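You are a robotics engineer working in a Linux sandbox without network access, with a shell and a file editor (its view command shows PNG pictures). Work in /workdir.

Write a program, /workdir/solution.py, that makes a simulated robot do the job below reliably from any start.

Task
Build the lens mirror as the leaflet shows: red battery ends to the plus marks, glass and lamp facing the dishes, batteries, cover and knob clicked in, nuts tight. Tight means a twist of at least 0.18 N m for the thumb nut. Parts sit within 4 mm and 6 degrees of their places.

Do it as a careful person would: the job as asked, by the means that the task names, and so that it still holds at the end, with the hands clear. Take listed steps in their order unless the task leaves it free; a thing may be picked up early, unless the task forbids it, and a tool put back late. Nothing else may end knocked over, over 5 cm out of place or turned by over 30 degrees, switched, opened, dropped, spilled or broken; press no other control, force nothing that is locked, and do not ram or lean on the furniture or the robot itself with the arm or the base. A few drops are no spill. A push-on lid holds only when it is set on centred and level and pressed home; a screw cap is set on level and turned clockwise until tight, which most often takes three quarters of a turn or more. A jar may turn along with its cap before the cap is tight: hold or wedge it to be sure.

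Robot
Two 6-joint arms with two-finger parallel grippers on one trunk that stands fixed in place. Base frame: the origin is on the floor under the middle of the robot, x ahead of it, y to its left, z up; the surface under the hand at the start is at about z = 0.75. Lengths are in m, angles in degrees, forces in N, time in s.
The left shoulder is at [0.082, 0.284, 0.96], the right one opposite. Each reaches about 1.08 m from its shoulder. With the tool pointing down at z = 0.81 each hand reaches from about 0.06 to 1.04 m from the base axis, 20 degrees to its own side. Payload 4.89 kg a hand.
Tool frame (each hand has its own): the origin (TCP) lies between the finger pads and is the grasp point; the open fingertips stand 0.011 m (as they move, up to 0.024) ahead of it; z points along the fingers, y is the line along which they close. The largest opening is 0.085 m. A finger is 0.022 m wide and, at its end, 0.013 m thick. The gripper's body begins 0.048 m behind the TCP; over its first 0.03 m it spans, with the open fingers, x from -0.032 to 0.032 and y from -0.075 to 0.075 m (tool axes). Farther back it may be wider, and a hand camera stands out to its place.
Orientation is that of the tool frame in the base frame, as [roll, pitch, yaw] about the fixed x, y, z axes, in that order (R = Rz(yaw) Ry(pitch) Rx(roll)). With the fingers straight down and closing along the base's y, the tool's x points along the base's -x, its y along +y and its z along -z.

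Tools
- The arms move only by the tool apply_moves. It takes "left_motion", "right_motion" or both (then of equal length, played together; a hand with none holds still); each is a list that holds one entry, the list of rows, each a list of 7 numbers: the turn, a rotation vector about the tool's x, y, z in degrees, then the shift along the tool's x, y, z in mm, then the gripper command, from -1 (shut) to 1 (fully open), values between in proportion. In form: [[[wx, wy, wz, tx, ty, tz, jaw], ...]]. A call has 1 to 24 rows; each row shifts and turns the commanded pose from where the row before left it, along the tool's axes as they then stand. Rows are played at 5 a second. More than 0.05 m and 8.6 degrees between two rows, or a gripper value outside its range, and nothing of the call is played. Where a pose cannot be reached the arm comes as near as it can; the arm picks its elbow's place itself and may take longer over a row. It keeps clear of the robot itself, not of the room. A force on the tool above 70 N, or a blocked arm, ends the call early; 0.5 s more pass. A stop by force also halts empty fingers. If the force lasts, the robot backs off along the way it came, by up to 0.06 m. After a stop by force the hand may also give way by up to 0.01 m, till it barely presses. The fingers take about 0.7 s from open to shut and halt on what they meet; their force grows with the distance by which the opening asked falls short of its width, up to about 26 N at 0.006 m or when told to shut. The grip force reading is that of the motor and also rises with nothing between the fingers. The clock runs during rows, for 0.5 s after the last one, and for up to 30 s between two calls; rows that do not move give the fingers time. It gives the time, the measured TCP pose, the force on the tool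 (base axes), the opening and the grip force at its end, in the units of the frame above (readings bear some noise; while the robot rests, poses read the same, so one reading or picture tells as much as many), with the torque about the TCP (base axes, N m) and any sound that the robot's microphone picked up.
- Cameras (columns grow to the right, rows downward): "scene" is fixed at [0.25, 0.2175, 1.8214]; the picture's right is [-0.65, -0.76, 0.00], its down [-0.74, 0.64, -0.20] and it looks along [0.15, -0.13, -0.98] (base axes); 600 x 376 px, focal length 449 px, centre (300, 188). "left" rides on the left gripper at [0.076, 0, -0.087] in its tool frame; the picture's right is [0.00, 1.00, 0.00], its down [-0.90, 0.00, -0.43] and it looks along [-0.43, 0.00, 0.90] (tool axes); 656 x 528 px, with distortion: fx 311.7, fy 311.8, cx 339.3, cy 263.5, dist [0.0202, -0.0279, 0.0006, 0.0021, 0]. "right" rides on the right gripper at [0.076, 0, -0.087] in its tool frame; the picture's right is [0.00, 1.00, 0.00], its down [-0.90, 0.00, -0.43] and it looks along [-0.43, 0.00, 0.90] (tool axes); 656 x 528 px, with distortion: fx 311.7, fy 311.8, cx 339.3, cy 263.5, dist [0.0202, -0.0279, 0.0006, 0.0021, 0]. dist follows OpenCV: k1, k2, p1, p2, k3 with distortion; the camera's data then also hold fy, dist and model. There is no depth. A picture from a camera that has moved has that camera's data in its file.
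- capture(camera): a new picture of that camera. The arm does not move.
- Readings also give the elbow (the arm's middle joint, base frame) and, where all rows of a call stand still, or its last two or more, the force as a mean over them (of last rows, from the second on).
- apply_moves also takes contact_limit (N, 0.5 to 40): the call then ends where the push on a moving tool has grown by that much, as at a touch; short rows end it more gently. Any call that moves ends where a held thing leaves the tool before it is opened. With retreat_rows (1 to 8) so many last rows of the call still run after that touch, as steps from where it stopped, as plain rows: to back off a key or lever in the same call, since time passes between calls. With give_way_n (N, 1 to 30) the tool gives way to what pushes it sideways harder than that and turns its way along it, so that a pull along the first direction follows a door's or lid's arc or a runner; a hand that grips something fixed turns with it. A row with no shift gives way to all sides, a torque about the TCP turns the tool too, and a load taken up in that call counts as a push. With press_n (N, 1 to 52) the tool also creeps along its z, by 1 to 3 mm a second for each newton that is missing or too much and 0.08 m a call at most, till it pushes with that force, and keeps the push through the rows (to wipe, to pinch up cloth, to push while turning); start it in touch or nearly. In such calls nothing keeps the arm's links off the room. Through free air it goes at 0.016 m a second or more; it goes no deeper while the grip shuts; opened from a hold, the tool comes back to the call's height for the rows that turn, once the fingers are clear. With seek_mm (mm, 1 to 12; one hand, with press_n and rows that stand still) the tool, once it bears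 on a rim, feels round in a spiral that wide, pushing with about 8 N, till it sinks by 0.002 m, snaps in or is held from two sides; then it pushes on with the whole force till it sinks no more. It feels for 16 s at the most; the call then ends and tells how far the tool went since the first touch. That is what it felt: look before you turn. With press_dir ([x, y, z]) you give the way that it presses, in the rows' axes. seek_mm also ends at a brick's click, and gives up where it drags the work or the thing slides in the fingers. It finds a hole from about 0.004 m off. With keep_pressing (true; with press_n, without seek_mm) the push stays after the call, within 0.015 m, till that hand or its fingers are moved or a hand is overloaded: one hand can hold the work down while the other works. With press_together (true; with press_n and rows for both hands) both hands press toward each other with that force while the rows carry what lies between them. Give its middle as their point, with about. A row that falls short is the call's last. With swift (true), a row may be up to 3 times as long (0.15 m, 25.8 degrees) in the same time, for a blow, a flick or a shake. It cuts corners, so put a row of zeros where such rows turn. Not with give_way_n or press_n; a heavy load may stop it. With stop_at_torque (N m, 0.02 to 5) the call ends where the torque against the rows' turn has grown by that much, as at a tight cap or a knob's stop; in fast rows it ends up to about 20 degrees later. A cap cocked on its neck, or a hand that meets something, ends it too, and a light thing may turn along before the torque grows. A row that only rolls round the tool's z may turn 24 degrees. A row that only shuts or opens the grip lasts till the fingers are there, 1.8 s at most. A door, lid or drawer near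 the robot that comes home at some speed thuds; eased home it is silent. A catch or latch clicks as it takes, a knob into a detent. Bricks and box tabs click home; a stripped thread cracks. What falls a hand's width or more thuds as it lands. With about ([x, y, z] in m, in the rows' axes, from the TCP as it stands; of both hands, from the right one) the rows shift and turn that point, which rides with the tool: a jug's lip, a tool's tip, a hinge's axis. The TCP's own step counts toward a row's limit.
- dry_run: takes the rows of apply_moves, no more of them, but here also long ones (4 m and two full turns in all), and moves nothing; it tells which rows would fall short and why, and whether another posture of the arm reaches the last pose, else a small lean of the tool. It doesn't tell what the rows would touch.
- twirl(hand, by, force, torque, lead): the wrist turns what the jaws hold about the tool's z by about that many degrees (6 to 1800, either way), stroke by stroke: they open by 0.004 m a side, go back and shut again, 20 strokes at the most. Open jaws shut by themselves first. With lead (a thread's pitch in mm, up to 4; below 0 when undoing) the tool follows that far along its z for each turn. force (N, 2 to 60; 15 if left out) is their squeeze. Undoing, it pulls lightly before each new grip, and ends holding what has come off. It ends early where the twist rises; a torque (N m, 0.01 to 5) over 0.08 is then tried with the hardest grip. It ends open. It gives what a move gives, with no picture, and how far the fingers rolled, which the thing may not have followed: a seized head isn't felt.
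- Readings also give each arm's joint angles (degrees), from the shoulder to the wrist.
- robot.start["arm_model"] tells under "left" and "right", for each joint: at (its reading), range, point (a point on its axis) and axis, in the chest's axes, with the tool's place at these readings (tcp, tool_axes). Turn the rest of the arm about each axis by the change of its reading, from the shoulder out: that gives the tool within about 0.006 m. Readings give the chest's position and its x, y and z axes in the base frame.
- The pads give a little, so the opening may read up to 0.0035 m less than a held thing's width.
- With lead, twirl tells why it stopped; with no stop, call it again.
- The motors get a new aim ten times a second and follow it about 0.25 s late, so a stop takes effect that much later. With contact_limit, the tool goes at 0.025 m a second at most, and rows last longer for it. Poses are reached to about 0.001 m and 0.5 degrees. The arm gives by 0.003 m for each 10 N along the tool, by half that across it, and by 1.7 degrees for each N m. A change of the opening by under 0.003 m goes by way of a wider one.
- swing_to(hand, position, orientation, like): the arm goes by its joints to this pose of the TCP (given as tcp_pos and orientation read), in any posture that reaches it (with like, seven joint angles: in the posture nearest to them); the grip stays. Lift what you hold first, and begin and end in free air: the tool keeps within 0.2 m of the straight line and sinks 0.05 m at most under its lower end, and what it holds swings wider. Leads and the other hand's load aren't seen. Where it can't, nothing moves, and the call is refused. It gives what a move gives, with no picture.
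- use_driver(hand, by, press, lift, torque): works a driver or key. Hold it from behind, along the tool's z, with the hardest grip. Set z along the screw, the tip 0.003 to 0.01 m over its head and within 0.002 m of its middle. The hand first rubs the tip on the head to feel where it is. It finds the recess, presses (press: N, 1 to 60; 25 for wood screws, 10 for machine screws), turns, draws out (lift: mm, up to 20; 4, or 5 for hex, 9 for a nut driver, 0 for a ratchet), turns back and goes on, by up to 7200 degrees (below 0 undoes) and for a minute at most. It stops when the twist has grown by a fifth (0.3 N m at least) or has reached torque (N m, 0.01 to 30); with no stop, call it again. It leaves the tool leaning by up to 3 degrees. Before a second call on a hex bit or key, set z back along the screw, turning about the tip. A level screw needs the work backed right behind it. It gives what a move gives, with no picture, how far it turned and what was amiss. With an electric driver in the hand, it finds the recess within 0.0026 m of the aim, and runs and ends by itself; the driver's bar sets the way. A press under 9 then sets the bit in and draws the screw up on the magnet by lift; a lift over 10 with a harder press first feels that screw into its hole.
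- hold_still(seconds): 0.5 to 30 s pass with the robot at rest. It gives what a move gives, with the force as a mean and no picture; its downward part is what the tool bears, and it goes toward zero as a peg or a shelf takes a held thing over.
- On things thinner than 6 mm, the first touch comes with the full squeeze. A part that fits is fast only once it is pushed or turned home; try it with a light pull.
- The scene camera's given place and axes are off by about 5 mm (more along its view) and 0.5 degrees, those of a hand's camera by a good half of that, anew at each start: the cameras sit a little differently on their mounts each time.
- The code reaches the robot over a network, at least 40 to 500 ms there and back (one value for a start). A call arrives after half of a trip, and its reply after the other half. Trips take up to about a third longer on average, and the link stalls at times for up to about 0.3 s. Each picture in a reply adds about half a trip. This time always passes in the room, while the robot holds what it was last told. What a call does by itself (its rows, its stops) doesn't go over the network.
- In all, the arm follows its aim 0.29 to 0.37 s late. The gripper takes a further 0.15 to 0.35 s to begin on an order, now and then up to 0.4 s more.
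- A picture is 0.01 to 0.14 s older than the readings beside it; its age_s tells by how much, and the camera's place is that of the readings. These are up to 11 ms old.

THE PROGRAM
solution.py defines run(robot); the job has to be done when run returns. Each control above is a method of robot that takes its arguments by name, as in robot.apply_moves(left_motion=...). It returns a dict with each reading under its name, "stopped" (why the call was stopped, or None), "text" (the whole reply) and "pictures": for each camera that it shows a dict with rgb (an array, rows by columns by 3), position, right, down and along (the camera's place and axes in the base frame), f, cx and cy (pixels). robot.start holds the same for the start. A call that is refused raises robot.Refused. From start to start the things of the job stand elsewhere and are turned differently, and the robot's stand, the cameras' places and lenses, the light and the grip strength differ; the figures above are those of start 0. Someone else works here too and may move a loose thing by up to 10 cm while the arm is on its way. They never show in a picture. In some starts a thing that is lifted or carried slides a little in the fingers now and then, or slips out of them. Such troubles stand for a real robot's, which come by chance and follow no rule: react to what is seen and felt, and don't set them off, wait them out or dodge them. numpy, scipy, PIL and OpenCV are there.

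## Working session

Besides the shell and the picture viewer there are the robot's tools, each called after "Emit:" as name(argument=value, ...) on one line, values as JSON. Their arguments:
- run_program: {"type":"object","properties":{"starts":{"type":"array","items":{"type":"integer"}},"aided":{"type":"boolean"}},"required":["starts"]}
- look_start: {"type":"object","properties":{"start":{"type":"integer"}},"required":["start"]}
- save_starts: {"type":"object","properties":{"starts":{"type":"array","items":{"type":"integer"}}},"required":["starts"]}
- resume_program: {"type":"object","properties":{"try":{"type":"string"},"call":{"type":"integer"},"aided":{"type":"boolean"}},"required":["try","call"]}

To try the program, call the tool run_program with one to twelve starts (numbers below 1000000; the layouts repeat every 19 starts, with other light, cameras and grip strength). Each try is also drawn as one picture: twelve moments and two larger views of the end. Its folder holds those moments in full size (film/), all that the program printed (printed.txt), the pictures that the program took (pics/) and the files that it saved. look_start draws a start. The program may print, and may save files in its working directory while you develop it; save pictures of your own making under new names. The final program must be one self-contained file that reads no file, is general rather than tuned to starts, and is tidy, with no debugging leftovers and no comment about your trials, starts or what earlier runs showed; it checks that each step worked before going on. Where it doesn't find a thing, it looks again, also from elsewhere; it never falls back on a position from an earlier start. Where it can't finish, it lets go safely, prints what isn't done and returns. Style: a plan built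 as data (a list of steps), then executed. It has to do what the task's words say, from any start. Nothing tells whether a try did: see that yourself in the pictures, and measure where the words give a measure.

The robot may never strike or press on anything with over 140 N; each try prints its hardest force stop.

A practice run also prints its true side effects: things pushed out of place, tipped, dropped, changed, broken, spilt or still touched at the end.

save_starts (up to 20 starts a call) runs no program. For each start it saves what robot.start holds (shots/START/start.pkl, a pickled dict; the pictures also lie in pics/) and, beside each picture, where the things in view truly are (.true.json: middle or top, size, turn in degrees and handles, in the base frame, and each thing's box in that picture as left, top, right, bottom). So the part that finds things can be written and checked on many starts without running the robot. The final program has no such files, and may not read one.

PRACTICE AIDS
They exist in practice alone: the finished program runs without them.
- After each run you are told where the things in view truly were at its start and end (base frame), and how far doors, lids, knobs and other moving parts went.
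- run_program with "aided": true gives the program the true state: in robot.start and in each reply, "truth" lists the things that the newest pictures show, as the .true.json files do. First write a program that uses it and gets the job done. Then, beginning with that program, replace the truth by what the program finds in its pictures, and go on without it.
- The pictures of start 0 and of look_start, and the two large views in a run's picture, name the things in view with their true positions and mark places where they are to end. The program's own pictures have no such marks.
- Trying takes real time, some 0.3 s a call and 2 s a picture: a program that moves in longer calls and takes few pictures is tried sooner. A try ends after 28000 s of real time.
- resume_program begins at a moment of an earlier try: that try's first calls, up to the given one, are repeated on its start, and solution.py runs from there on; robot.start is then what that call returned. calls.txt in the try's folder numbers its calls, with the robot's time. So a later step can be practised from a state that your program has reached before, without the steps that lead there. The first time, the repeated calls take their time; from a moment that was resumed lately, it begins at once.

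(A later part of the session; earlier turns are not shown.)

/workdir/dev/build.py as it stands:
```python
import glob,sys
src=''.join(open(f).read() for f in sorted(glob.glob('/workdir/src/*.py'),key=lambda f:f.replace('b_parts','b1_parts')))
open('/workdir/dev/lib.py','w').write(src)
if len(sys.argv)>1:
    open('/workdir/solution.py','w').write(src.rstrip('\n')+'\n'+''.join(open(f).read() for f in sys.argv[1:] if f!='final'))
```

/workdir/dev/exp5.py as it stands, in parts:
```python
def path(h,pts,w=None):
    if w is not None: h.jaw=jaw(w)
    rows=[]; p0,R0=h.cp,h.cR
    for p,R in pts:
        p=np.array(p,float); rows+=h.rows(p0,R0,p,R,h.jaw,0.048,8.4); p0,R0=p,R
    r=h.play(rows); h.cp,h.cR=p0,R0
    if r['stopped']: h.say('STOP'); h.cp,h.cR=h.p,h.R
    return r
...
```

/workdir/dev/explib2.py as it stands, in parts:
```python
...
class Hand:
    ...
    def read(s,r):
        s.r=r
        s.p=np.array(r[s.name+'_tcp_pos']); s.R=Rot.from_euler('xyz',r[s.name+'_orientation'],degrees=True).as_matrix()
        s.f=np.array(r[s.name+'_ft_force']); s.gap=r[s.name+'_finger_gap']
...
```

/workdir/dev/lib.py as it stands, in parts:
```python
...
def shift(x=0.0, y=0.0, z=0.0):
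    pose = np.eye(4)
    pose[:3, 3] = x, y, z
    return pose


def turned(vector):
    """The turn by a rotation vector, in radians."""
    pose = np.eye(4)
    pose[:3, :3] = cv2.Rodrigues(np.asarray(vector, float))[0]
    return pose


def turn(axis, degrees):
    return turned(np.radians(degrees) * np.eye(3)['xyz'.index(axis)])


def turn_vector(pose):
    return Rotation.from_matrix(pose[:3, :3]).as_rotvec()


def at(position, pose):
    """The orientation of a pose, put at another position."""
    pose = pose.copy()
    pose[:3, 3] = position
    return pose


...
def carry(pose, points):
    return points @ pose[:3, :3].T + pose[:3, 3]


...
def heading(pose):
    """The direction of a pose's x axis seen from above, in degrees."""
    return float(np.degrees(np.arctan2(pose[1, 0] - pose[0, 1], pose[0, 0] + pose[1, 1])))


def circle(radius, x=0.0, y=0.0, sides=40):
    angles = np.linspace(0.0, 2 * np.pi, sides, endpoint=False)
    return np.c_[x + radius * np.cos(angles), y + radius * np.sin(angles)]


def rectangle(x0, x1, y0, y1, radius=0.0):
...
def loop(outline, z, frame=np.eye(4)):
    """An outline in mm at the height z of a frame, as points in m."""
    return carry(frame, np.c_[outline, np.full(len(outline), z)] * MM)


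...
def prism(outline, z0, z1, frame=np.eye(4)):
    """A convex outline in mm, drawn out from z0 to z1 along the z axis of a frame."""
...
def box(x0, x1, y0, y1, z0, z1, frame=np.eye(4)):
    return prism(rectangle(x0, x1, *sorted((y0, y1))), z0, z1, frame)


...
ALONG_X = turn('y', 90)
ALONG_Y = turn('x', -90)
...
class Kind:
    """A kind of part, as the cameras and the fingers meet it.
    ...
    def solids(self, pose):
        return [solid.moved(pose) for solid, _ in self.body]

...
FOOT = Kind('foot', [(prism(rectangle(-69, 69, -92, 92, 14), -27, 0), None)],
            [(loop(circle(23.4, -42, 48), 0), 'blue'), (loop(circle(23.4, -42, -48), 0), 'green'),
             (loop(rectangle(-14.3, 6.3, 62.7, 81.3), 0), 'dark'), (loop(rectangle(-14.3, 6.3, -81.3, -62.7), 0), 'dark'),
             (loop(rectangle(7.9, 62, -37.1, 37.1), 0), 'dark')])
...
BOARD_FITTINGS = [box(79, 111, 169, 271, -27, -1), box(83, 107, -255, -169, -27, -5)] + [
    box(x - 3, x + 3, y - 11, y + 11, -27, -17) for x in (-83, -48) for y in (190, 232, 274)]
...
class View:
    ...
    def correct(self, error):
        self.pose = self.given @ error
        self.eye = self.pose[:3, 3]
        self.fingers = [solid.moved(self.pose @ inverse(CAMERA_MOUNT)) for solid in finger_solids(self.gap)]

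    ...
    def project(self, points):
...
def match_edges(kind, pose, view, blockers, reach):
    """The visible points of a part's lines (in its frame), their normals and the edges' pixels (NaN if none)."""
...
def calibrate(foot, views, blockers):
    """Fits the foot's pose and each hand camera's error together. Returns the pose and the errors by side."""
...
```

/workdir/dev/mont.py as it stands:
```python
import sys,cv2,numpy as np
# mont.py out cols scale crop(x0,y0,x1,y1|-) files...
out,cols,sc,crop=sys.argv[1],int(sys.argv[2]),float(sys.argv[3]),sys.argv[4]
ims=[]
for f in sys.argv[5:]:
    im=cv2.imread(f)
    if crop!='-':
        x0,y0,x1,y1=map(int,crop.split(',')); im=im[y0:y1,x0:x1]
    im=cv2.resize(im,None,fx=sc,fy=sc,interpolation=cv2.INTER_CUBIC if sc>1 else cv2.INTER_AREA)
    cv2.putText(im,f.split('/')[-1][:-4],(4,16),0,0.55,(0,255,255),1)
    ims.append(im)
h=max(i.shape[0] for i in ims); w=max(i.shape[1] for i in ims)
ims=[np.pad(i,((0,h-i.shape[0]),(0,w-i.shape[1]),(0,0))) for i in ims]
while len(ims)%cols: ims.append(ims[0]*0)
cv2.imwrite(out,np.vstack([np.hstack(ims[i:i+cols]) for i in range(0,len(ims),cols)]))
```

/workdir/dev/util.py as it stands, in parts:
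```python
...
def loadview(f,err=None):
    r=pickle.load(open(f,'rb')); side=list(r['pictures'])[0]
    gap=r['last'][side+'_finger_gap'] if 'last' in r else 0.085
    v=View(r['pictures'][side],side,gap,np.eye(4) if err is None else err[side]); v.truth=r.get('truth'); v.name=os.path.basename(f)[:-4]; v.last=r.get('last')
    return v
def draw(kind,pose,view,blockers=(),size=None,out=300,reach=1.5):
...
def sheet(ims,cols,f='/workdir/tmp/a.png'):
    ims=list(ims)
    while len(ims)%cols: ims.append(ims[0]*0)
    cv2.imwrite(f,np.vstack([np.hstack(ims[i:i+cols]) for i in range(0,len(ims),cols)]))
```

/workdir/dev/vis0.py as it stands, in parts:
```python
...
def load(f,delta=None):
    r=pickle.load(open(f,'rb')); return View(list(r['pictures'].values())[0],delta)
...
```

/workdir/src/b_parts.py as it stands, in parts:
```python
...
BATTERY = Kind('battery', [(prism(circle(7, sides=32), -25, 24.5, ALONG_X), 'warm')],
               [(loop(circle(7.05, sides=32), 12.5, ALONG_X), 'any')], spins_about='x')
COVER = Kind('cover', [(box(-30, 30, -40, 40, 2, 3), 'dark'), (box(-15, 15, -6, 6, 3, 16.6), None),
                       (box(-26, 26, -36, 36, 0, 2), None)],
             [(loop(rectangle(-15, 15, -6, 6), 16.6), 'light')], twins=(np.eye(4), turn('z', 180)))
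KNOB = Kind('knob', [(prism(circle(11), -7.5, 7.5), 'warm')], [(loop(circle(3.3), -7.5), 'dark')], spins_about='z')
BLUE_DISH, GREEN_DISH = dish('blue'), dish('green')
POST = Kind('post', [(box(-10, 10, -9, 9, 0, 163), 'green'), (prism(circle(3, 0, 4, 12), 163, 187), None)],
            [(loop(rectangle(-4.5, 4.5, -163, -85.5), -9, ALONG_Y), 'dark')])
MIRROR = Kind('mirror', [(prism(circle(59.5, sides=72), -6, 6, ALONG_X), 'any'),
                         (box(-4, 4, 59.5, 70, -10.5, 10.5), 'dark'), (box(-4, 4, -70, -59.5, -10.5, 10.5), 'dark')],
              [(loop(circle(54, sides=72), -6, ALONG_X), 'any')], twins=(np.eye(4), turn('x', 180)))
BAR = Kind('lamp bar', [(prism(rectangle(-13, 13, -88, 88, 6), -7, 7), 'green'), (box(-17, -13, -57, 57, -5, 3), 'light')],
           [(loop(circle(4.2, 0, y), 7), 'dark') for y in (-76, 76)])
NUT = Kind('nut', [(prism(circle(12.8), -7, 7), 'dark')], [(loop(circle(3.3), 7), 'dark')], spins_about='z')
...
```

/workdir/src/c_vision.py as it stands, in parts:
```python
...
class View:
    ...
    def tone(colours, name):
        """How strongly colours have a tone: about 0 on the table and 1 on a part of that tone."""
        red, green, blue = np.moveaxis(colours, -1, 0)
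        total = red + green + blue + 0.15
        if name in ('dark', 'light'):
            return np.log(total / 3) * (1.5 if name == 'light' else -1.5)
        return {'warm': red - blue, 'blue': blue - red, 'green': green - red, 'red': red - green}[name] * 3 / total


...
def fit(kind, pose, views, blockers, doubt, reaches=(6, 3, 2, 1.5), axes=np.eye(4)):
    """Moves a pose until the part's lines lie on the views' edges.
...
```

```bash
cd /workdir && sed -n '/^cover/,$p' runs/006_start0/printed.txt | grep -v -e resync -e 'mirror foot' -e '_pre' -e fine | sed -e 's/   */ /g' -e 's/, /,/g' | cut -c1-230 | sed -n '1,200p' | grep -v -e _held | head -90
```

```text
cover
 grip 0 ['stops so far: 1,the hardest at 74 N'] [0.3578,0.4156,0.7795] [-180.0,0.0,138.0] f [0.0,-0.4,1.0] t [-0.03,0.02,-0.01] gap 0.0121
 TRUTH c_over battery cover [([0.459,0.029,0.797],-90.0,0)]
 touch ['heard: snap','stops so far: 1,the hardest at 74 N','stopped in row 4 (left hand): TOUCH'] [0.4575,0.0288,0.8104] [-180.0,-0.1,-179.9] f [0.0,-1.5,-1.3] t [-0.04,-0.07,0.0] gap 0.0121
 press 8 {} ['stops so far: 1,the hardest at 74 N'] [0.4575,0.0289,0.8104] [-179.9,-0.1,-179.9] f [-3.5,-1.5,6.4] t [0.03,0.01,0.03] gap 0.0121
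 TRUTH c_8 battery cover [([0.458,0.029,0.79],-90.0,0)]
 press 15 {} ['stops so far: 1,the hardest at 74 N'] [0.4577,0.0289,0.8103] [-179.9,-0.1,-179.9] f [-5.7,-0.1,15.2] t [-0.01,0.08,0.04] gap 0.0121
 press 25 {} ['stops so far: 1,the hardest at 74 N'] [0.4578,0.0288,0.8103] [-179.9,-0.2,-179.9] f [-7.9,0.6,24.2] t [0.04,0.14,0.03] gap 0.0121
 grip 0.03 ['stops so far: 1,the hardest at 74 N'] [0.4578,0.0289,0.8103] [-180.0,-0.1,-179.9] f [-1.0,-0.6,0.0] t [-0.02,0.01,0.01] gap 0.0303
 TRUTH c_done battery cover [([0.459,0.029,0.79],-90.0,0)]
knob
 grip 0 ['stops so far: 1,the hardest at 74 N'] [0.4396,-0.2005,0.7841] [-179.9,-0.3,179.9] f [0.2,-0.5,0.4] t [-0.01,-0.02,0.0] gap 0.0219
 TRUTH k_over dimmer knob [([0.382,0.03,0.805],-171.0,1)]
 touch ['stops so far: 1,the hardest at 74 N','stopped in row 4 (right hand): TOUCH'] [0.3811,0.0293,0.8187] [-179.8,0.3,179.9] f [-1.6,-1.6,-0.3] t [-0.04,0.06,0.02] gap 0.0219
 TRUTH k_t dimmer knob [([0.382,0.03,0.799],-171.0,1)]
 press 12 {'seek_mm': 3} ['the right tool went since the first touch: [-0.0002,-0.0002,-0.0007]','heard: snap','stops so far: 1,the hardest at 74 N','stopped in row 5 (right hand): it sank and bears again,or is held from two sides
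 press 20 {} ['stops so far: 1,the hardest at 74 N'] [0.3814,0.0291,0.8093] [-179.5,0.1,179.9] f [-1.9,-3.6,18.5] t [-0.02,0.07,-0.04] gap 0.0219
 grip 0.036 ['stops so far: 1,the hardest at 74 N'] [0.3814,0.029,0.8093] [-179.4,0.0,179.9] f [-0.5,-0.7,0.3] t [0.0,0.02,-0.03] gap 0.0356
 TRUTH k_done dimmer knob [([0.382,0.029,0.792],-167.0,0)]
dish
 grip 0 ['stops so far: 1,the hardest at 74 N'] [0.3672,-0.3305,0.7812] [-179.9,0.0,179.9] f [0.5,0.1,-0.3] t [0.0,-0.02,-0.01] gap 0.0
 TRUTH d_over lens dish [([0.281,-0.338,0.758],-103.0,0),([0.295,0.026,0.762],116.0,13)]
 touch ['stops so far: 1,the hardest at 74 N','stopped in row 6 (right hand): TOUCH'] [0.3811,0.0771,0.8019] [179.9,0.0,-90.0] f [0.4,0.1,1.0] t [0.03,-0.02,0.0] gap 0.0
 TRUTH d_t lens dish [([0.281,-0.338,0.758],-103.0,0),([0.295,0.026,0.762],116.0,13)]
 press 8 {'seek_mm': 3} ['the right tool went since the first touch: [-0.0026,0.0,0.0]','stops so far: 1,the hardest at 74 N'] [0.3784,0.0775,0.8018] [-179.7,-0.3,-90.2] f [2.6,-5.0,10.9] t [0.01,-0.04,0.02] gap 0.0
 grip 0.046 ['stops so far: 1,the hardest at 74 N'] [0.3792,0.0776,0.8043] [-179.7,-0.2,-90.3] f [-0.9,-1.5,7.4] t [0.0,0.04,0.01] gap 0.0481
 TRUTH d_done lens dish [([0.281,-0.338,0.758],-103.0,0),([0.295,0.026,0.762],116.0,13)]
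 grip 0 ['stops so far: 1,the hardest at 74 N'] [0.2903,0.0257,0.7845] [180.0,14.2,-179.9] f [-0.2,0.1,0.2] t [-0.04,0.0,0.0] gap 0.038
 TRUTH e_over lens dish [([0.281,-0.338,0.758],-103.0,0),([0.382,-0.019,0.796],-153.0,1)]
 touch ['stops so far: 1,the hardest at 74 N','stopped in row 5 (right hand): TOUCH'] [0.3816,-0.0182,0.8093] [-179.6,0.1,-90.0] f [-0.3,-0.3,-0.1] t [-0.01,0.04,-0.05] gap 0.038
 TRUTH e_t lens dish [([0.281,-0.338,0.758],-103.0,0),([0.382,-0.019,0.786],-153.0,1)]
 press 8 {'seek_mm': 3} ['the right tool went since the first touch: [0.0003,0.001,-0.0007]','stops so far: 1,the hardest at 74 N','stopped in row 5 (right hand): it sank and bears again,or is held from two sides; the commanded po
 grip 0.046 ['stops so far: 1,the hardest at 74 N'] [0.3822,-0.0172,0.8084] [179.6,-0.3,-87.3] f [0.1,-0.1,0.3] t [-0.02,0.01,0.02] gap 0.0459
 TRUTH e_done lens dish [([0.281,-0.338,0.758],-103.0,0),([0.382,-0.018,0.786],-151.0,0)]
post 0
 grip 0 ['stops so far: 1,the hardest at 74 N'] [0.5176,0.2143,0.9152] [179.9,0.0,-90.0] f [0.4,-1.4,0.6] t [0.01,0.04,-0.03] gap 0.0198
 TRUTH p0_over grooved post [([0.518,0.284,0.853],-90.0,0),([0.419,-0.042,0.879],90.0,0)]
 touch ['stops so far: 1,the hardest at 74 N','stopped in row 8 (left hand): TOUCH'] [0.4194,-0.0423,0.9206] [-179.9,0.1,90.1] f [1.6,-1.2,-0.1] t [-0.09,-0.1,0.03] gap 0.0198
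 TRUTH p0_t grooved post [([0.518,0.284,0.853],-90.0,0),([0.419,-0.042,0.858],90.0,0)]
 press 12 {'seek_mm': 4} ['the left tool went since the first touch: [0.0001,0.0008,-0.001]','stops so far: 1,the hardest at 74 N'] [0.4197,-0.0416,0.9196] [-179.8,0.3,89.9] f [1.3,-1.2,5.7] t [-0.16,-0.06,0.0] gap 0.0198
 press 15 {} ['stops so far: 1,the hardest at 74 N'] [0.42,-0.0419,0.9195] [-179.8,0.2,90.0] f [-1.4,-0.5,13.6] t [-0.07,0.06,-0.01] gap 0.0198
 grip 0.036 ['stops so far: 1,the hardest at 74 N'] [0.42,-0.0417,0.9196] [-179.7,0.2,90.0] f [0.2,-0.8,1.0] t [0.0,0.03,0.0] gap 0.0365
 TRUTH p0_done grooved post [([0.518,0.284,0.853],-90.0,0),([0.419,-0.043,0.857],90.0,0)]
post 1
 grip 0 ['stops so far: 1,the hardest at 74 N'] [0.518,0.2846,0.9156] [-179.8,-0.1,90.0] f [0.1,0.3,0.7] t [0.03,0.0,0.0] gap 0.0202
 TRUTH p1_over grooved post [([0.419,0.101,0.878],-90.0,0),([0.419,-0.043,0.857],90.0,0)]
 touch ['stops so far: 1,the hardest at 74 N','stopped in row 8 (left hand): TOUCH'] [0.4201,0.1013,0.9206] [-179.9,-0.2,90.0] f [0.6,0.6,0.5] t [0.05,-0.02,-0.01] gap 0.0202
 TRUTH p1_t grooved post [([0.42,0.101,0.857],-90.0,0),([0.419,-0.043,0.857],90.0,0)]
 press 12 {'seek_mm': 4} ['the left tool went since the first touch: [0.0009,-0.0005,-0.0011]','stops so far: 1,the hardest at 74 N'] [0.4208,0.1008,0.9196] [-179.7,0.0,89.9] f [-0.7,1.7,7.6] t [0.11,0.05,0.0] gap 0.0202
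 press 15 {} ['stops so far: 1,the hardest at 74 N'] [0.421,0.1011,0.9196] [-179.7,0.3,89.9] f [-1.7,-0.1,13.2] t [0.0,0.08,-0.01] gap 0.0202
 grip 0.036 ['stops so far: 1,the hardest at 74 N'] [0.4209,0.101,0.9197] [-179.7,0.2,90.0] f [0.5,0.4,-0.6] t [0.03,-0.01,0.02] gap 0.0364
 TRUTH p1_done grooved post [([0.42,0.101,0.857],-90.0,0),([0.419,-0.043,0.857],90.0,0)]
mirror
 grip 0 ['stops so far: 1,the hardest at 74 N'] [0.5191,-0.1828,0.8703] [179.4,-0.1,-89.9] f [0.6,0.4,0.0] t [0.01,0.0,0.0] gap 0.012
 TRUTH m_over round mirror [([0.419,0.029,0.937],-90.0,0)]
 touch ['stops so far: 1,the hardest at 74 N','stopped in row 22 (right hand): TOUCH'] [0.4196,0.0294,0.9098] [-179.9,0.0,-90.0] f [-0.6,0.4,-0.3] t [0.03,0.03,-0.01] gap 0.012
 TRUTH m_t round mirror [([0.42,0.029,0.859],-90.0,0)]
 press 8 {'seek_mm': 3} ['the right tool went since the first touch: [0.0005,-0.0027,0.0001]','stops so far: 1,the hardest at 74 N'] [0.4201,0.0266,0.91] [180.0,0.0,-90.7] f [1.6,1.9,6.3] t [-0.11,-0.01,0.07] gap 0.012
 grip 0.03 ['stops so far: 1,the hardest at 74 N'] [0.42,0.0266,0.91] [180.0,-0.1,-90.7] f [-0.1,0.6,0.3] t [0.01,0.01,0.0] gap 0.0305
 TRUTH m_done round mirror [([0.42,0.027,0.859],-90.0,0)]
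 TRUTH m_done grooved post [([0.42,0.101,0.857],-90.0,0),([0.419,-0.045,0.858],90.0,1)]
bar
 grip 0 ['stops so far: 1,the hardest at 74 N'] [0.4804,-0.2766,0.7821] [-179.7,0.0,90.8] f [0.2,0.0,1.0] t [0.01,0.02,0.02] gap 0.0298
 TRUTH l_over lamp bar [([0.417,0.03,0.958],-90.0,0)]
 touch ['stops so far: 1,the hardest at 74 N','stopped in row 6 (right hand): TOUCH'] [0.4168,0.0299,0.9678] [179.6,-0.3,-90.0] f [0.2,1.0,2.5] t [-0.24,0.04,0.01] gap 0.0298
 TRUTH l_t lamp bar [([0.417,0.03,0.946],-90.0,9)]
 press 8 {'seek_mm': 3} ['the right tool went since the first touch: [-0.0004,-0.0019,-0.0001]','stops so far: 1,the hardest at 74 N'] [0.4167,0.028,0.9677] [-179.9,0.3,-90.9] f [-0.7,1.2,8.3] t [-0.1,0.02,0.05] gap 0.0298
 grip 0.045 ['stops so far: 1,the hardest at 74 N'] [0.4167,0.0282,0.9677] [179.9,0.4,-91.0] f [-0.6,-0.3,-0.2] t [0.03,0.03,-0.02] gap 0.0452
 TRUTH l_done lamp bar [([0.417,0.028,0.933],-91.0,0)]
 TRUTH l_done grooved post [([0.42,0.101,0.857],-90.0,0),([0.42,-0.043,0.857],90.0,0)]
nut
 grip 0 ['stops so far: 1,the hardest at 74 N'] [0.616,0.0276,0.7774] [179.8,0.3,179.8] f [0.3,-0.9,-0.7] t [0.01,-0.01,0.02] gap 0.0254
 TRUTH n_over thumb nut [([0.42,-0.047,0.96],40.0,1),([0.478,0.221,0.763],-144.0,0)]
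 touch ['stops so far: 1,the hardest at 74 N','stopped in row 4 (right hand): TOUCH'] [0.4196,-0.047,0.9732] [-179.9,0.2,179.9] f [0.9,-0.4,0.7] t [-0.01,-0.05,-0.01] gap 0.0254
 TRUTH n_t thumb nut [([0.42,-0.047,0.953],41.0,0),([0.478,0.221,0.763],-144.0,0)]
 press 5 {'seek_mm': 3} ['the right tool went since the first touch: [0.0,-0.0016,-0.0008]','stops so far: 1,the hardest at 74 N'] [0.4199,-0.0484,0.9722] [179.8,-0.1,179.3] f [-0.4,2.2,4.4] t [0.22,-0.03,-0.03] gap 0.0251
 TRUTH n_s thumb nut [([0.42,-0.049,0.953],43.0,0),([0.478,0.221,0.763],-144.0,0)]
 twirl ['stops so far: 1,the hardest at 74 N','fingers rolled: 720.0','strokes: 6'] [0.4197,-0.0478,0.971] [-179.9,-0.6,-179.7] f [0.4,-0.4,0.2] t [0.04,0.0,-0.03] gap 0.0382
724.8
 TRUTH n_w0 thumb nut [([0.419,-0.047,0.951],46.0,0),([0.478,0.221,0.763],-144.0,0)]
 TRUTH n_w0 lamp bar [([0.417,0.028,0.933],-90.0,0)]
 twirl ['stops so far: 1,the hardest at 74 N','fingers rolled: 720.0','strokes: 6'] [0.4215,-0.0481,0.9696] [-179.0,-0.6,-179.6] f [-0.2,0.6,-0.2] t [0.0,-0.04,0.03] gap 0.0382
777.7
 TRUTH n_w1 thumb nut [([0.42,-0.047,0.949],47.0,0),([0.478,0.221,0.763],-144.0,0)]
 TRUTH n_w1 lamp bar [([0.417,0.028,0.933],-90.0,0)]
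 twirl ['stops so far: 1,the hardest at 74 N','fingers rolled: 720.0','strokes: 6'] [0.4215,-0.0467,0.9679] [-178.2,-0.4,-179.9] f [0.2,0.4,-0.1] t [0.0,-0.04,0.01] gap 0.0382
831.4
 TRUTH n_w2 thumb nut [([0.42,-0.047,0.947],47.0,0),([0.478,0.221,0.763],-144.0,0)]
 TRUTH n_w2 lamp bar [([0.417,0.029,0.933],-90.0,0)]
 twirl ['stops so far: 1,the hardest at 74 N','fingers rolled: 10.0','strokes: 2','stopped: the twist at the wrist rose to the torque asked for'] [0.4217,-0.0473,0.9682] [-178.6,0.2,157.5] f [0.7,0.4,0.1] t [-0.03,0.01,-0.01] gap 
```

```bash
cd /workdir/runs/006_start0 && python ../../dev/mont.py ../../tmp/a.png 4 0.6 - b0_over.png c_over.png k_over.png d_over.png p0_over.png p1_over.png m_over.png m_done.png l_over.png l_done.png n_over.png n_w3.png
```

```text
(no output)
```

View /workdir/tmp/a.png

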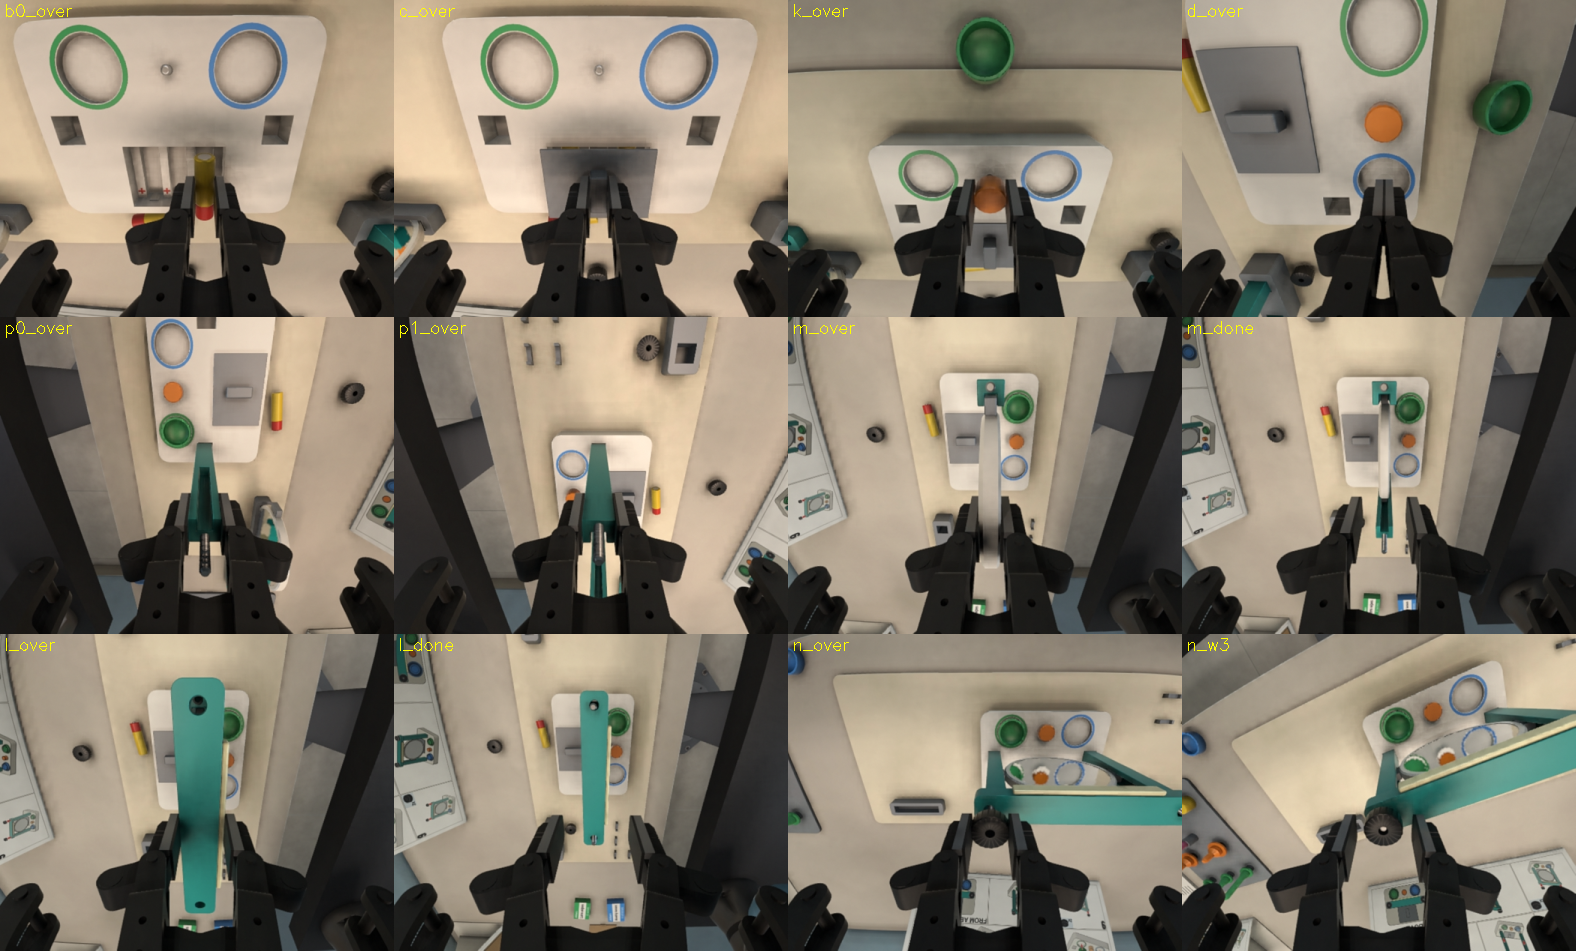

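```bash
cd /workdir && git init -q 2>/dev/null; python - <<'E'
import re
p='/workdir/src/c_vision.py'
s=open(p).read()
s=s.replace("""        return {'warm': red - blue, 'blue': blue - red, 'green': green - red, 'red': red - green}[name] * 3 / total
""","""        return {'warm': red - blue, 'red': red - green, 'teal': green - red, 'green': green - (red + blue) / 2,
                'blue': blue - (red + green) / 2}[name] * 3 / total
""")
open(p,'w').write(s)
p='/workdir/src/b_parts.py'
s=open(p).read()
s=s.replace("0, 163), 'green')","0, 163), 'teal')").replace("-7, 7), 'green')","-7, 7), 'teal')")
open(p,'w').write(s)
E
cd dev && python build.py && cat > t_dims.py <<'E'
from util import *
err={'right':at(np.array([1.76,-1.84,1.03])*1e-3,turned(np.radians([-0.25,-0.28,-0.21])))}
L=lambda *n:[loadview(f'/workdir/runs/004_start0/{k}.pkl',err) for k in n]
allv=L(*[os.path.basename(f)[:-4] for f in sorted(glob.glob('/workdir/runs/004_start0/*.pkl'))])
F=shift(0.42337,0.02939,0.783)
ims=[]
def go(kind,pose,names,doubt=(3,3,3,5,5,8)):
    V=L(*names); f=fit(kind,pose,V,[],doubt,(9,6,3,2,1.5))
    print(kind.name,np.round(f.pose[:3,3]*1e3,1),np.round(Rotation.from_matrix(f.pose[:3,:3]).as_euler('xyz',degrees=True),1),f.seen,f.matched)
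    for v in V: ims.append(draw(kind,f.pose,v,out=320))
go(BATTERY,shift(0.5172,0.003,0.763)@turn('z',-81),['foot_bay','foot_o3'])
go(COVER,shift(0.358,0.415,0.750)@turn('z',-42),['cover','cover2'])
go(KNOB,shift(0.440,-0.201,0.7635),['knob','bar2'])
go(BLUE_DISH,shift(0.368,-0.330,0.758),['dish','dish2'])
go(NUT,shift(0.478,0.221,0.763),['nut','post_f'])
go(BAR,shift(0.481,-0.2765,0.763)@turn('z',1),['bar','bar2'])
go(POST,shift(0.5184,0.2144,0.760),['post_f','post_s','post_s2','post_t'])
go(MIRROR,shift(0.5184,-0.1826,0.8195),['mirror_f','mirror_b','mirror_t','bar'])
sheet(ims,5)
E
python t_dims.py
```

```text
Traceback (most recent call last):
  File "/workdir/dev/t_dims.py", line 4, in <module>
    allv=L(*[os.path.basename(f)[:-4] for f in sorted(glob.glob('/workdir/runs/004_start0/*.pkl'))])
  File "/workdir/dev/t_dims.py", line 3, in <lambda>
    L=lambda *n:[loadview(f'/workdir/runs/004_start0/{k}.pkl',err) for k in n]
                 ~~~~~~~~^^^^^^^^^^^^^^^^^^^^^^^^^^^^^^^^^^^^^^^^^
  File "/workdir/dev/util.py", line 6, in loadview
    v=View(r['pictures'][side],side,gap,np.eye(4) if err is None else err[side]); v.truth=r.get('truth'); v.name=os.path.basename(f)[:-4]; v.last=r.get('last')
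                                                                      ~~~^^^^^^
KeyError: 'left'
```

View /workdir/tmp/a.png

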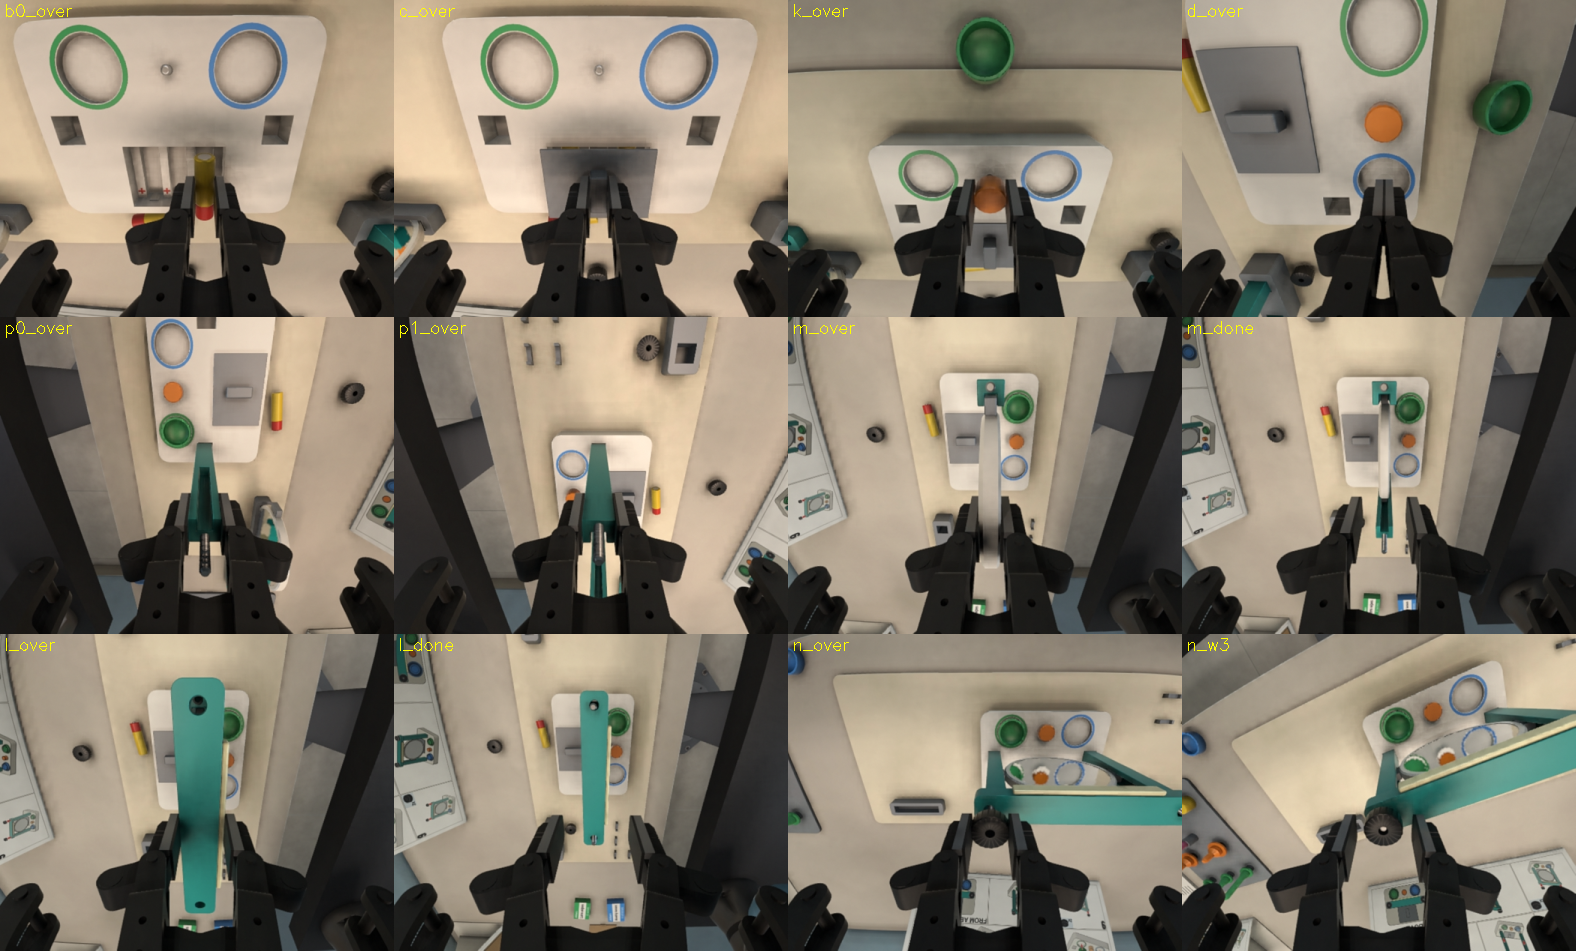

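```bash
cd /workdir/dev && sed -i "s|^L=lambda|err['left']=at(np.array([0.03,0.53,-5.55])*1e-3,turned(np.radians([0.06,-0.09,0.3])))\nL=lambda|" t_dims.py && python t_dims.py
```

```text
battery [517.7   4.7 761.7] [  0.4  -0.3 -80.8] [106 110] [91 89]
cover [357.4 415.1 752. ] [  0.6   0.4 -42.2] [210 205] [151 101]
knob [ 440.  -200.5  763. ] [-0.1 -2.3  0.2] [58  5] [48  5]
blue dish [ 368.9 -329.4  756.6] [-0.6 -0.2  1.2] [188 194] [158 189]
nut [479.9 221.4 764.8] [-0.6 -0.2 -0. ] [ 0 52] [ 0 31]
lamp bar [ 479.5 -276.5  761.8] [0.1 0.9 0.7] [269 268] [127 125]
post [517.4 214.9 758.7] [ 0.3 -0.1  0.1] [139 141 224  69] [ 64  55 148  43]
mirror [ 518.9 -182.6  818.7] [ 0.2 -0.6 -0. ] [332 178 179 159] [265  98 150 119]
```

View /workdir/tmp/a.png

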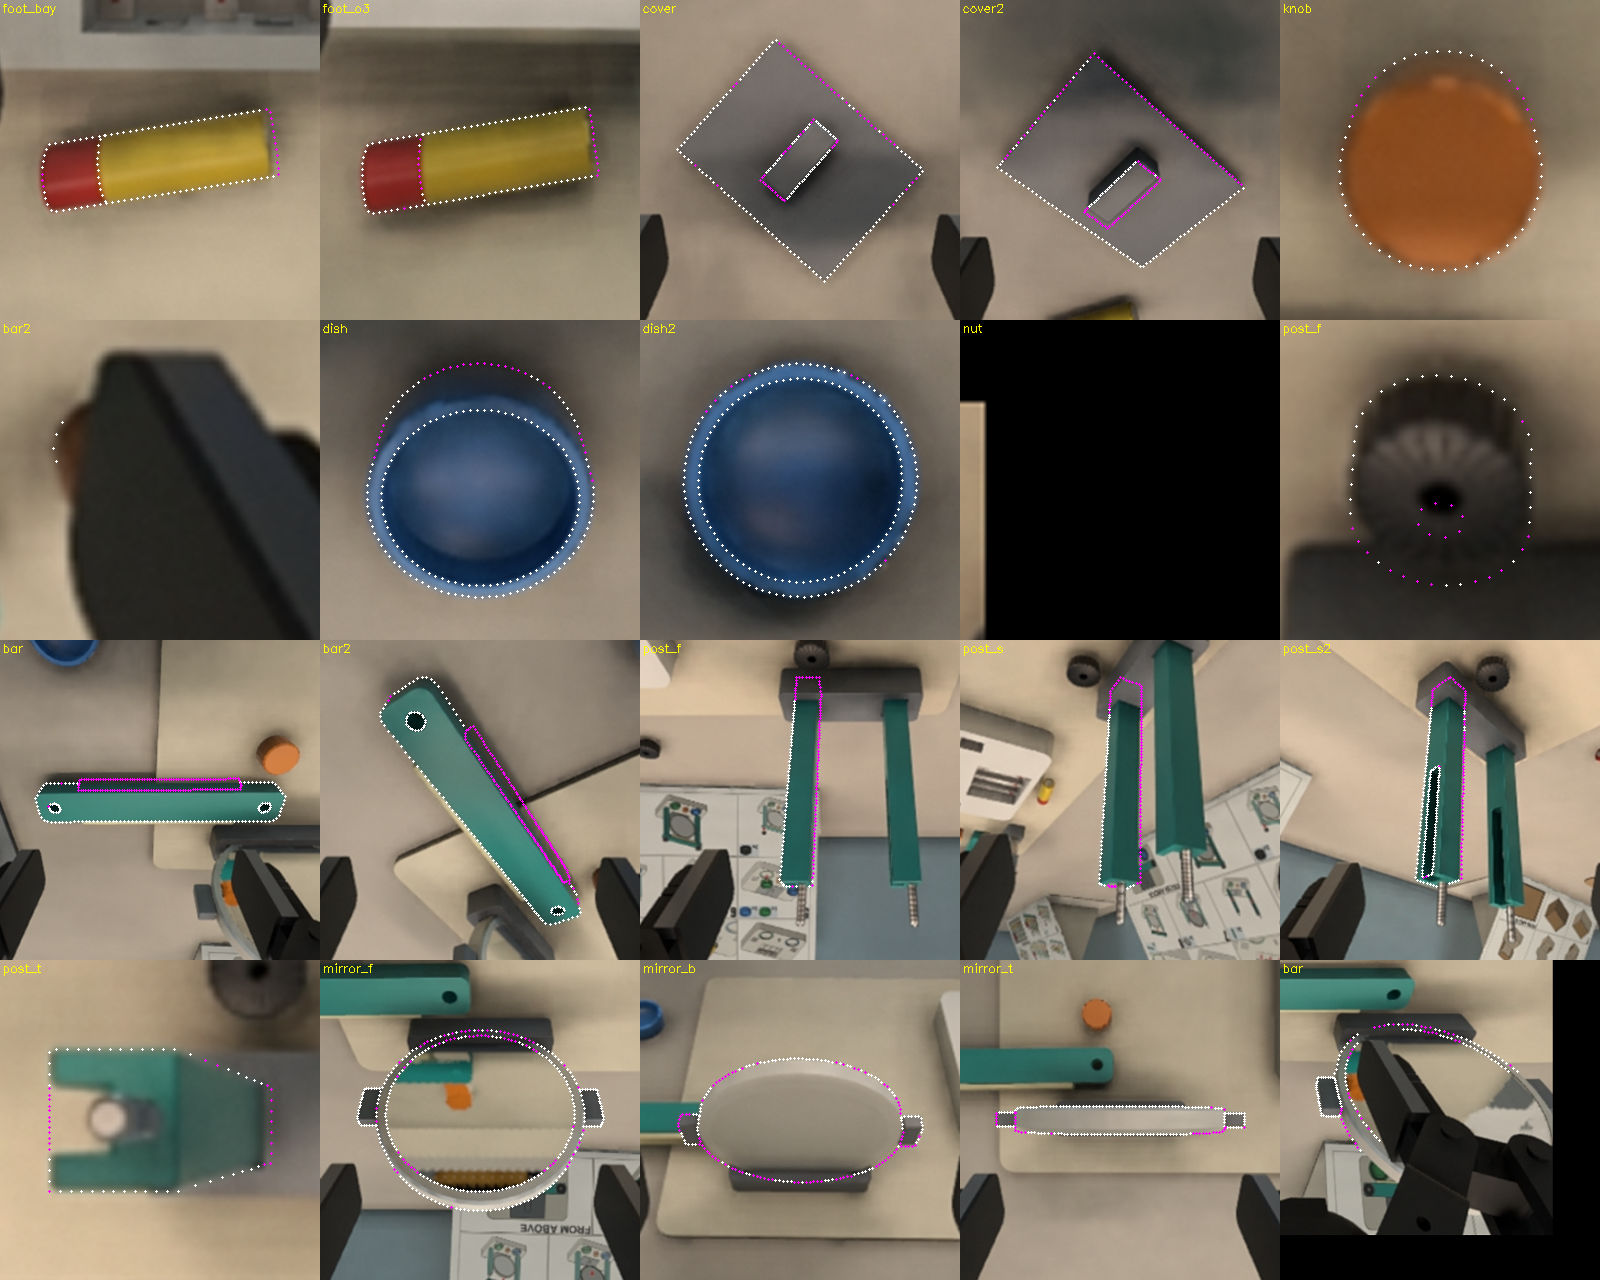

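```bash
cd /workdir/dev && cat > t_dims2.py <<'E'
from util import *
import sys
err={'right':at(np.array([1.76,-1.84,1.03])*1e-3,turned(np.radians([-0.25,-0.28,-0.21])))}
F=shift(0.42337,0.02939,0.783)
A=[loadview(f) for f in sorted(glob.glob('/workdir/runs/004_start0/*.pkl'))]
B=[loadview(f) for f in sorted(glob.glob('/workdir/runs/006_start0/*.pkl'))]
byname={v.name:v for v in A+B}
if os.path.exists('/workdir/tmp/err0.pkl'): err=pickle.load(open('/workdir/tmp/err0.pkl','rb'))
else:
    left=[v for v in A+B if v.side=='left' and (v.name.startswith('lcal') or v.name in('b0_done','b1_done','b0_pre','b1_pre','b2_pre','post_s','post_s2','b2_done'))]
    print([v.name for v in left])
    foot,err=calibrate(F,left+[v for v in A if v.name.startswith('foot_')],[])
    print(foot[:3,3],heading(foot),{k:(np.round(e[:3,3]*1e3,2),np.round(np.degrees(turn_vector(e)),2)) for k,e in err.items()})
    pickle.dump(err,open('/workdir/tmp/err0.pkl','wb'))
for v in A+B: v.correct(err[v.side])
def cost(kind,pose,V,bl):
    m=[]
    for v in V:
        s,n,e=match_edges(kind,pose,v,bl,2); m.append(np.nan_to_num(np.minimum(np.abs(((v.project(carry(pose,s))-e)*n).sum(1)),1.5),nan=1.5)**2)
    return np.concatenate(m).mean()
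ims=[]
def tune(make,dims,insts,bl=(),doubt=(2,2,2,3,3,5)):
    insts=[[p,[byname[n] for n in names]] for p,names in insts]
    def ev(d,keep=False):
        k=make(**d); c=0
        for it in insts:
            f=fit(k,it[0],it[1],bl,doubt,(6,3,2) if keep else (2.5,1.5)); c+=cost(k,f.pose,it[1],bl)
            if keep: it[0]=f.pose
        return c
    best=ev(dims,True); b0=best
    for step in (0.8,0.4,0.2):
        for n in dims:
            for sg in (1,-1):
                moved=False
                while True:
                    d=dict(dims); d[n]=round(d[n]+sg*step,2); c=ev(d)
                    if c<best-1e-3: best=min(c,ev(d,True)); dims=d; moved=True
                    else: break
                if moved: break
    k=make(**dims); print(k.name,round(b0,3),round(best,3),dims)
    for p,V in insts:
        print('    ',np.round(p[:3,3]*1e3,1),np.round(Rotation.from_matrix(p[:3,:3]).as_euler('xyz',degrees=True),1))
        for v in V[:4]: ims.append(draw(k,p,v,bl,out=260))
FS=FOOT.solids(F); FIT=[s.moved(F) for s in BOARD_FITTINGS]
if __name__=='__main__':
  if sys.argv[1]=='a':
    tune(lambda r,a,m:Kind('battery',[(prism(circle(r,sides=32),-a,a,ALONG_X),'warm')],[(loop(circle(r+.05,sides=32),m,ALONG_X),'any')]),dict(r=7,a=24,m=12.5),
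     [(shift(0.5172,0.003,0.763)@turn('z',-81),['foot_bay','foot_o3','b2_pre','foot_o1']),(shift(0.3103,0.116,0.763)@turn('z',161),['b1_pre','foot_front','foot_o2','lcal2'])],FS)
    tune(lambda a,b,t,hx,hy,h:Kind('cover',[(box(-a,a,-b,b,2,t),'dark'),(box(-hx,hx,-hy,hy,t,h),None)],[(loop(rectangle(-hx,hx,-hy,hy),h),'light')]),dict(a=30,b=40,t=3.5,hx=15,hy=6,h=16),
     [(shift(0.358,0.415,0.750)@turn('z',-42),['cover','cover2','c_pre']),(F@shift(0.035,0,-0.002),['c_done','k_done','d_done','e_done'])])
    tune(lambda r,h:Kind('knob',[(prism(circle(r),-h,h),'warm')]),dict(r=11,h=7.5),[(shift(0.440,-0.201,0.7635),['knob','k_pre','bar','mirror_t']),(F@shift(-0.042,0,0.009),['k_done','d_over','e_over','p0_over'])])
    tune(lambda r,h,ri:Kind('dish',[(prism(circle(r),-h,h),'green')],[(loop(circle(ri),h),'dark')]),dict(r=19,h=8,ri=16.6),[(shift(0.296,0.026,0.762)@turn('y',-13),['e_pre','k_over','d_over','foot_front'])],FS)
  else:
    tune(lambda r,h,ri,hi:Kind('nut',[(prism(circle(r),-h,h),'dark')],[(loop(circle(ri),hi),'dark')]),dict(r=12.8,h=7,ri=3.3,hi=7),[(shift(0.478,0.221,0.763),['post_s','post_s2','p1_over','post_f']),(shift(0.616,0.028,0.757),['n_pre','p0_over','m_done','nut'])],FIT)
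    tune(lambda a,b,h,rr,ri,l,lz0,lz1,ly:Kind('bar',[(prism(rectangle(-a,a,-b,b,rr),-h,h),'teal'),(box(-l,-a,-ly,ly,lz0,lz1),'light')],[(loop(circle(ri,0,y),h),'dark') for y in(-76,76)]),dict(a=13,b=88,h=7,rr=6,ri=4.2,l=17,lz0=-5,lz1=3,ly=57),
      [(shift(0.4795,-0.2765,0.763)@turn('z',181),['bar','bar2','l_pre','mirror_b']),(shift(0.419,0.028,0.933),['l_done','n_over'])])
    tune(lambda a,b,h,g,g0,sy,sh:Kind('post',[(box(-a,a,-b,b,0,h),'teal'),(prism(circle(3,0,sy,12),h,sh),'any')],[(loop(rectangle(-g,g,-h,-g0),-b,ALONG_Y),'dark')]),dict(a=10,b=9,h=163,g=4.5,g0=85.5,sy=4,sh=187),
      [(shift(0.5184,0.2144,0.760),['post_f','post_s','post_s2','post_t'])],FIT,(2,2,0.1,1,1,2))
    tune(lambda r,t,tx,ty,tz,rg:Kind('mirror',[(prism(circle(r,sides=72),-t,t,ALONG_X),'any'),(box(-tx,tx,r,ty,-tz,tz),'dark'),(box(-tx,tx,-ty,-r,-tz,tz),'dark')],[(loop(circle(rg,sides=72),-t,ALONG_X),'any')]),dict(r=59.5,t=6,tx=4,ty=70,tz=10.5,rg=54),
      [(shift(0.5184,-0.1826,0.8195),['mirror_f','mirror_b','mirror_t','bar'])],FIT)
  sheet(ims,7,'/workdir/tmp/%s.png'%sys.argv[1])
E
python -c "import t_dims2" && (OMP_NUM_THREADS=1 python t_dims2.py a > ../tmp/oa & OMP_NUM_THREADS=1 python t_dims2.py b > ../tmp/ob; wait; cat ../tmp/oa ../tmp/ob)
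```

```text
['post_s', 'post_s2', 'b0_done', 'b0_pre', 'b1_done', 'b1_pre', 'b2_done', 'b2_pre', 'lcal0', 'lcal1', 'lcal2', 'lcal3', 'lcal4']
[0.42250985 0.02925274 0.78335872] -0.11615227496092892 {'left': (array([-0.63, -0.08, -4.63]), array([-0.04,  0.07,  0.1 ])), 'right': (array([ 1.77, -1.98,  0.7 ]), array([-0.05, -0.33, -0.11]))}
battery 1.048 0.582 {'r': 6.8, 'a': 24.2, 'm': 11.7}
     [516.9   3.9 762.2] [ -0.6  -0.2 -80.8]
     [310.6 116.3 762.3] [  0.4   0.6 160.6]
cover 1.854 1.273 {'a': 30.2, 'b': 40.2, 't': 4.1, 'hx': 14.6, 'hy': 5.2, 'h': 14.8}
     [357.2 415.1 750.2] [ -0.2   0.2 -42.3]
     [459.7  28.8 780.1] [-0.5  0.3 -0.2]
knob 1.452 1.078 {'r': 11, 'h': 6.9}
     [ 439.6 -200.8  762.5] [-0.4 -0.7  2.8]
     [382.1  30.  789.6] [ 9.6 -3.   1.7]
dish 0.726 0.528 {'r': 18.8, 'h': 7.4, 'ri': 16.6}
     [295.   26.3 761.1] [  0.2 -13.4  -0.4]
nut 1.324 1.193 {'r': 12.8, 'h': 7.4, 'ri': 3.1, 'hi': 8.6}
     [478.3 221.4 761.8] [ 3.3 -4.3 -0.5]
     [615.2  28.  756. ] [ 0.9 -0.9  0.4]
bar 1.4 1.21 {'a': 13, 'b': 88.4, 'h': 6.8, 'rr': 6, 'ri': 4.4, 'l': 17, 'lz0': -5.2, 'lz1': 4.4, 'ly': 56.8}
     [ 479.2 -276.2  761.4] [   0.2   -0.8 -179.5]
     [420.2  28.2 930.6] [ 0.1 -1.  -0.6]
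post 0.846 0.573 {'a': 9.4, 'b': 8.6, 'h': 163.8, 'g': 4.5, 'g0': 85.5, 'sy': 4.2, 'sh': 187}
     [517.1 214.2 760. ] [ 0.1  0.  -0.2]
mirror 0.515 0.494 {'r': 59.5, 't': 5.8, 'tx': 4, 'ty': 70, 'tz': 10.5, 'rg': 53.8}
     [ 517.9 -182.8  818.4] [ 0.1 -0.4 -0.1]
```

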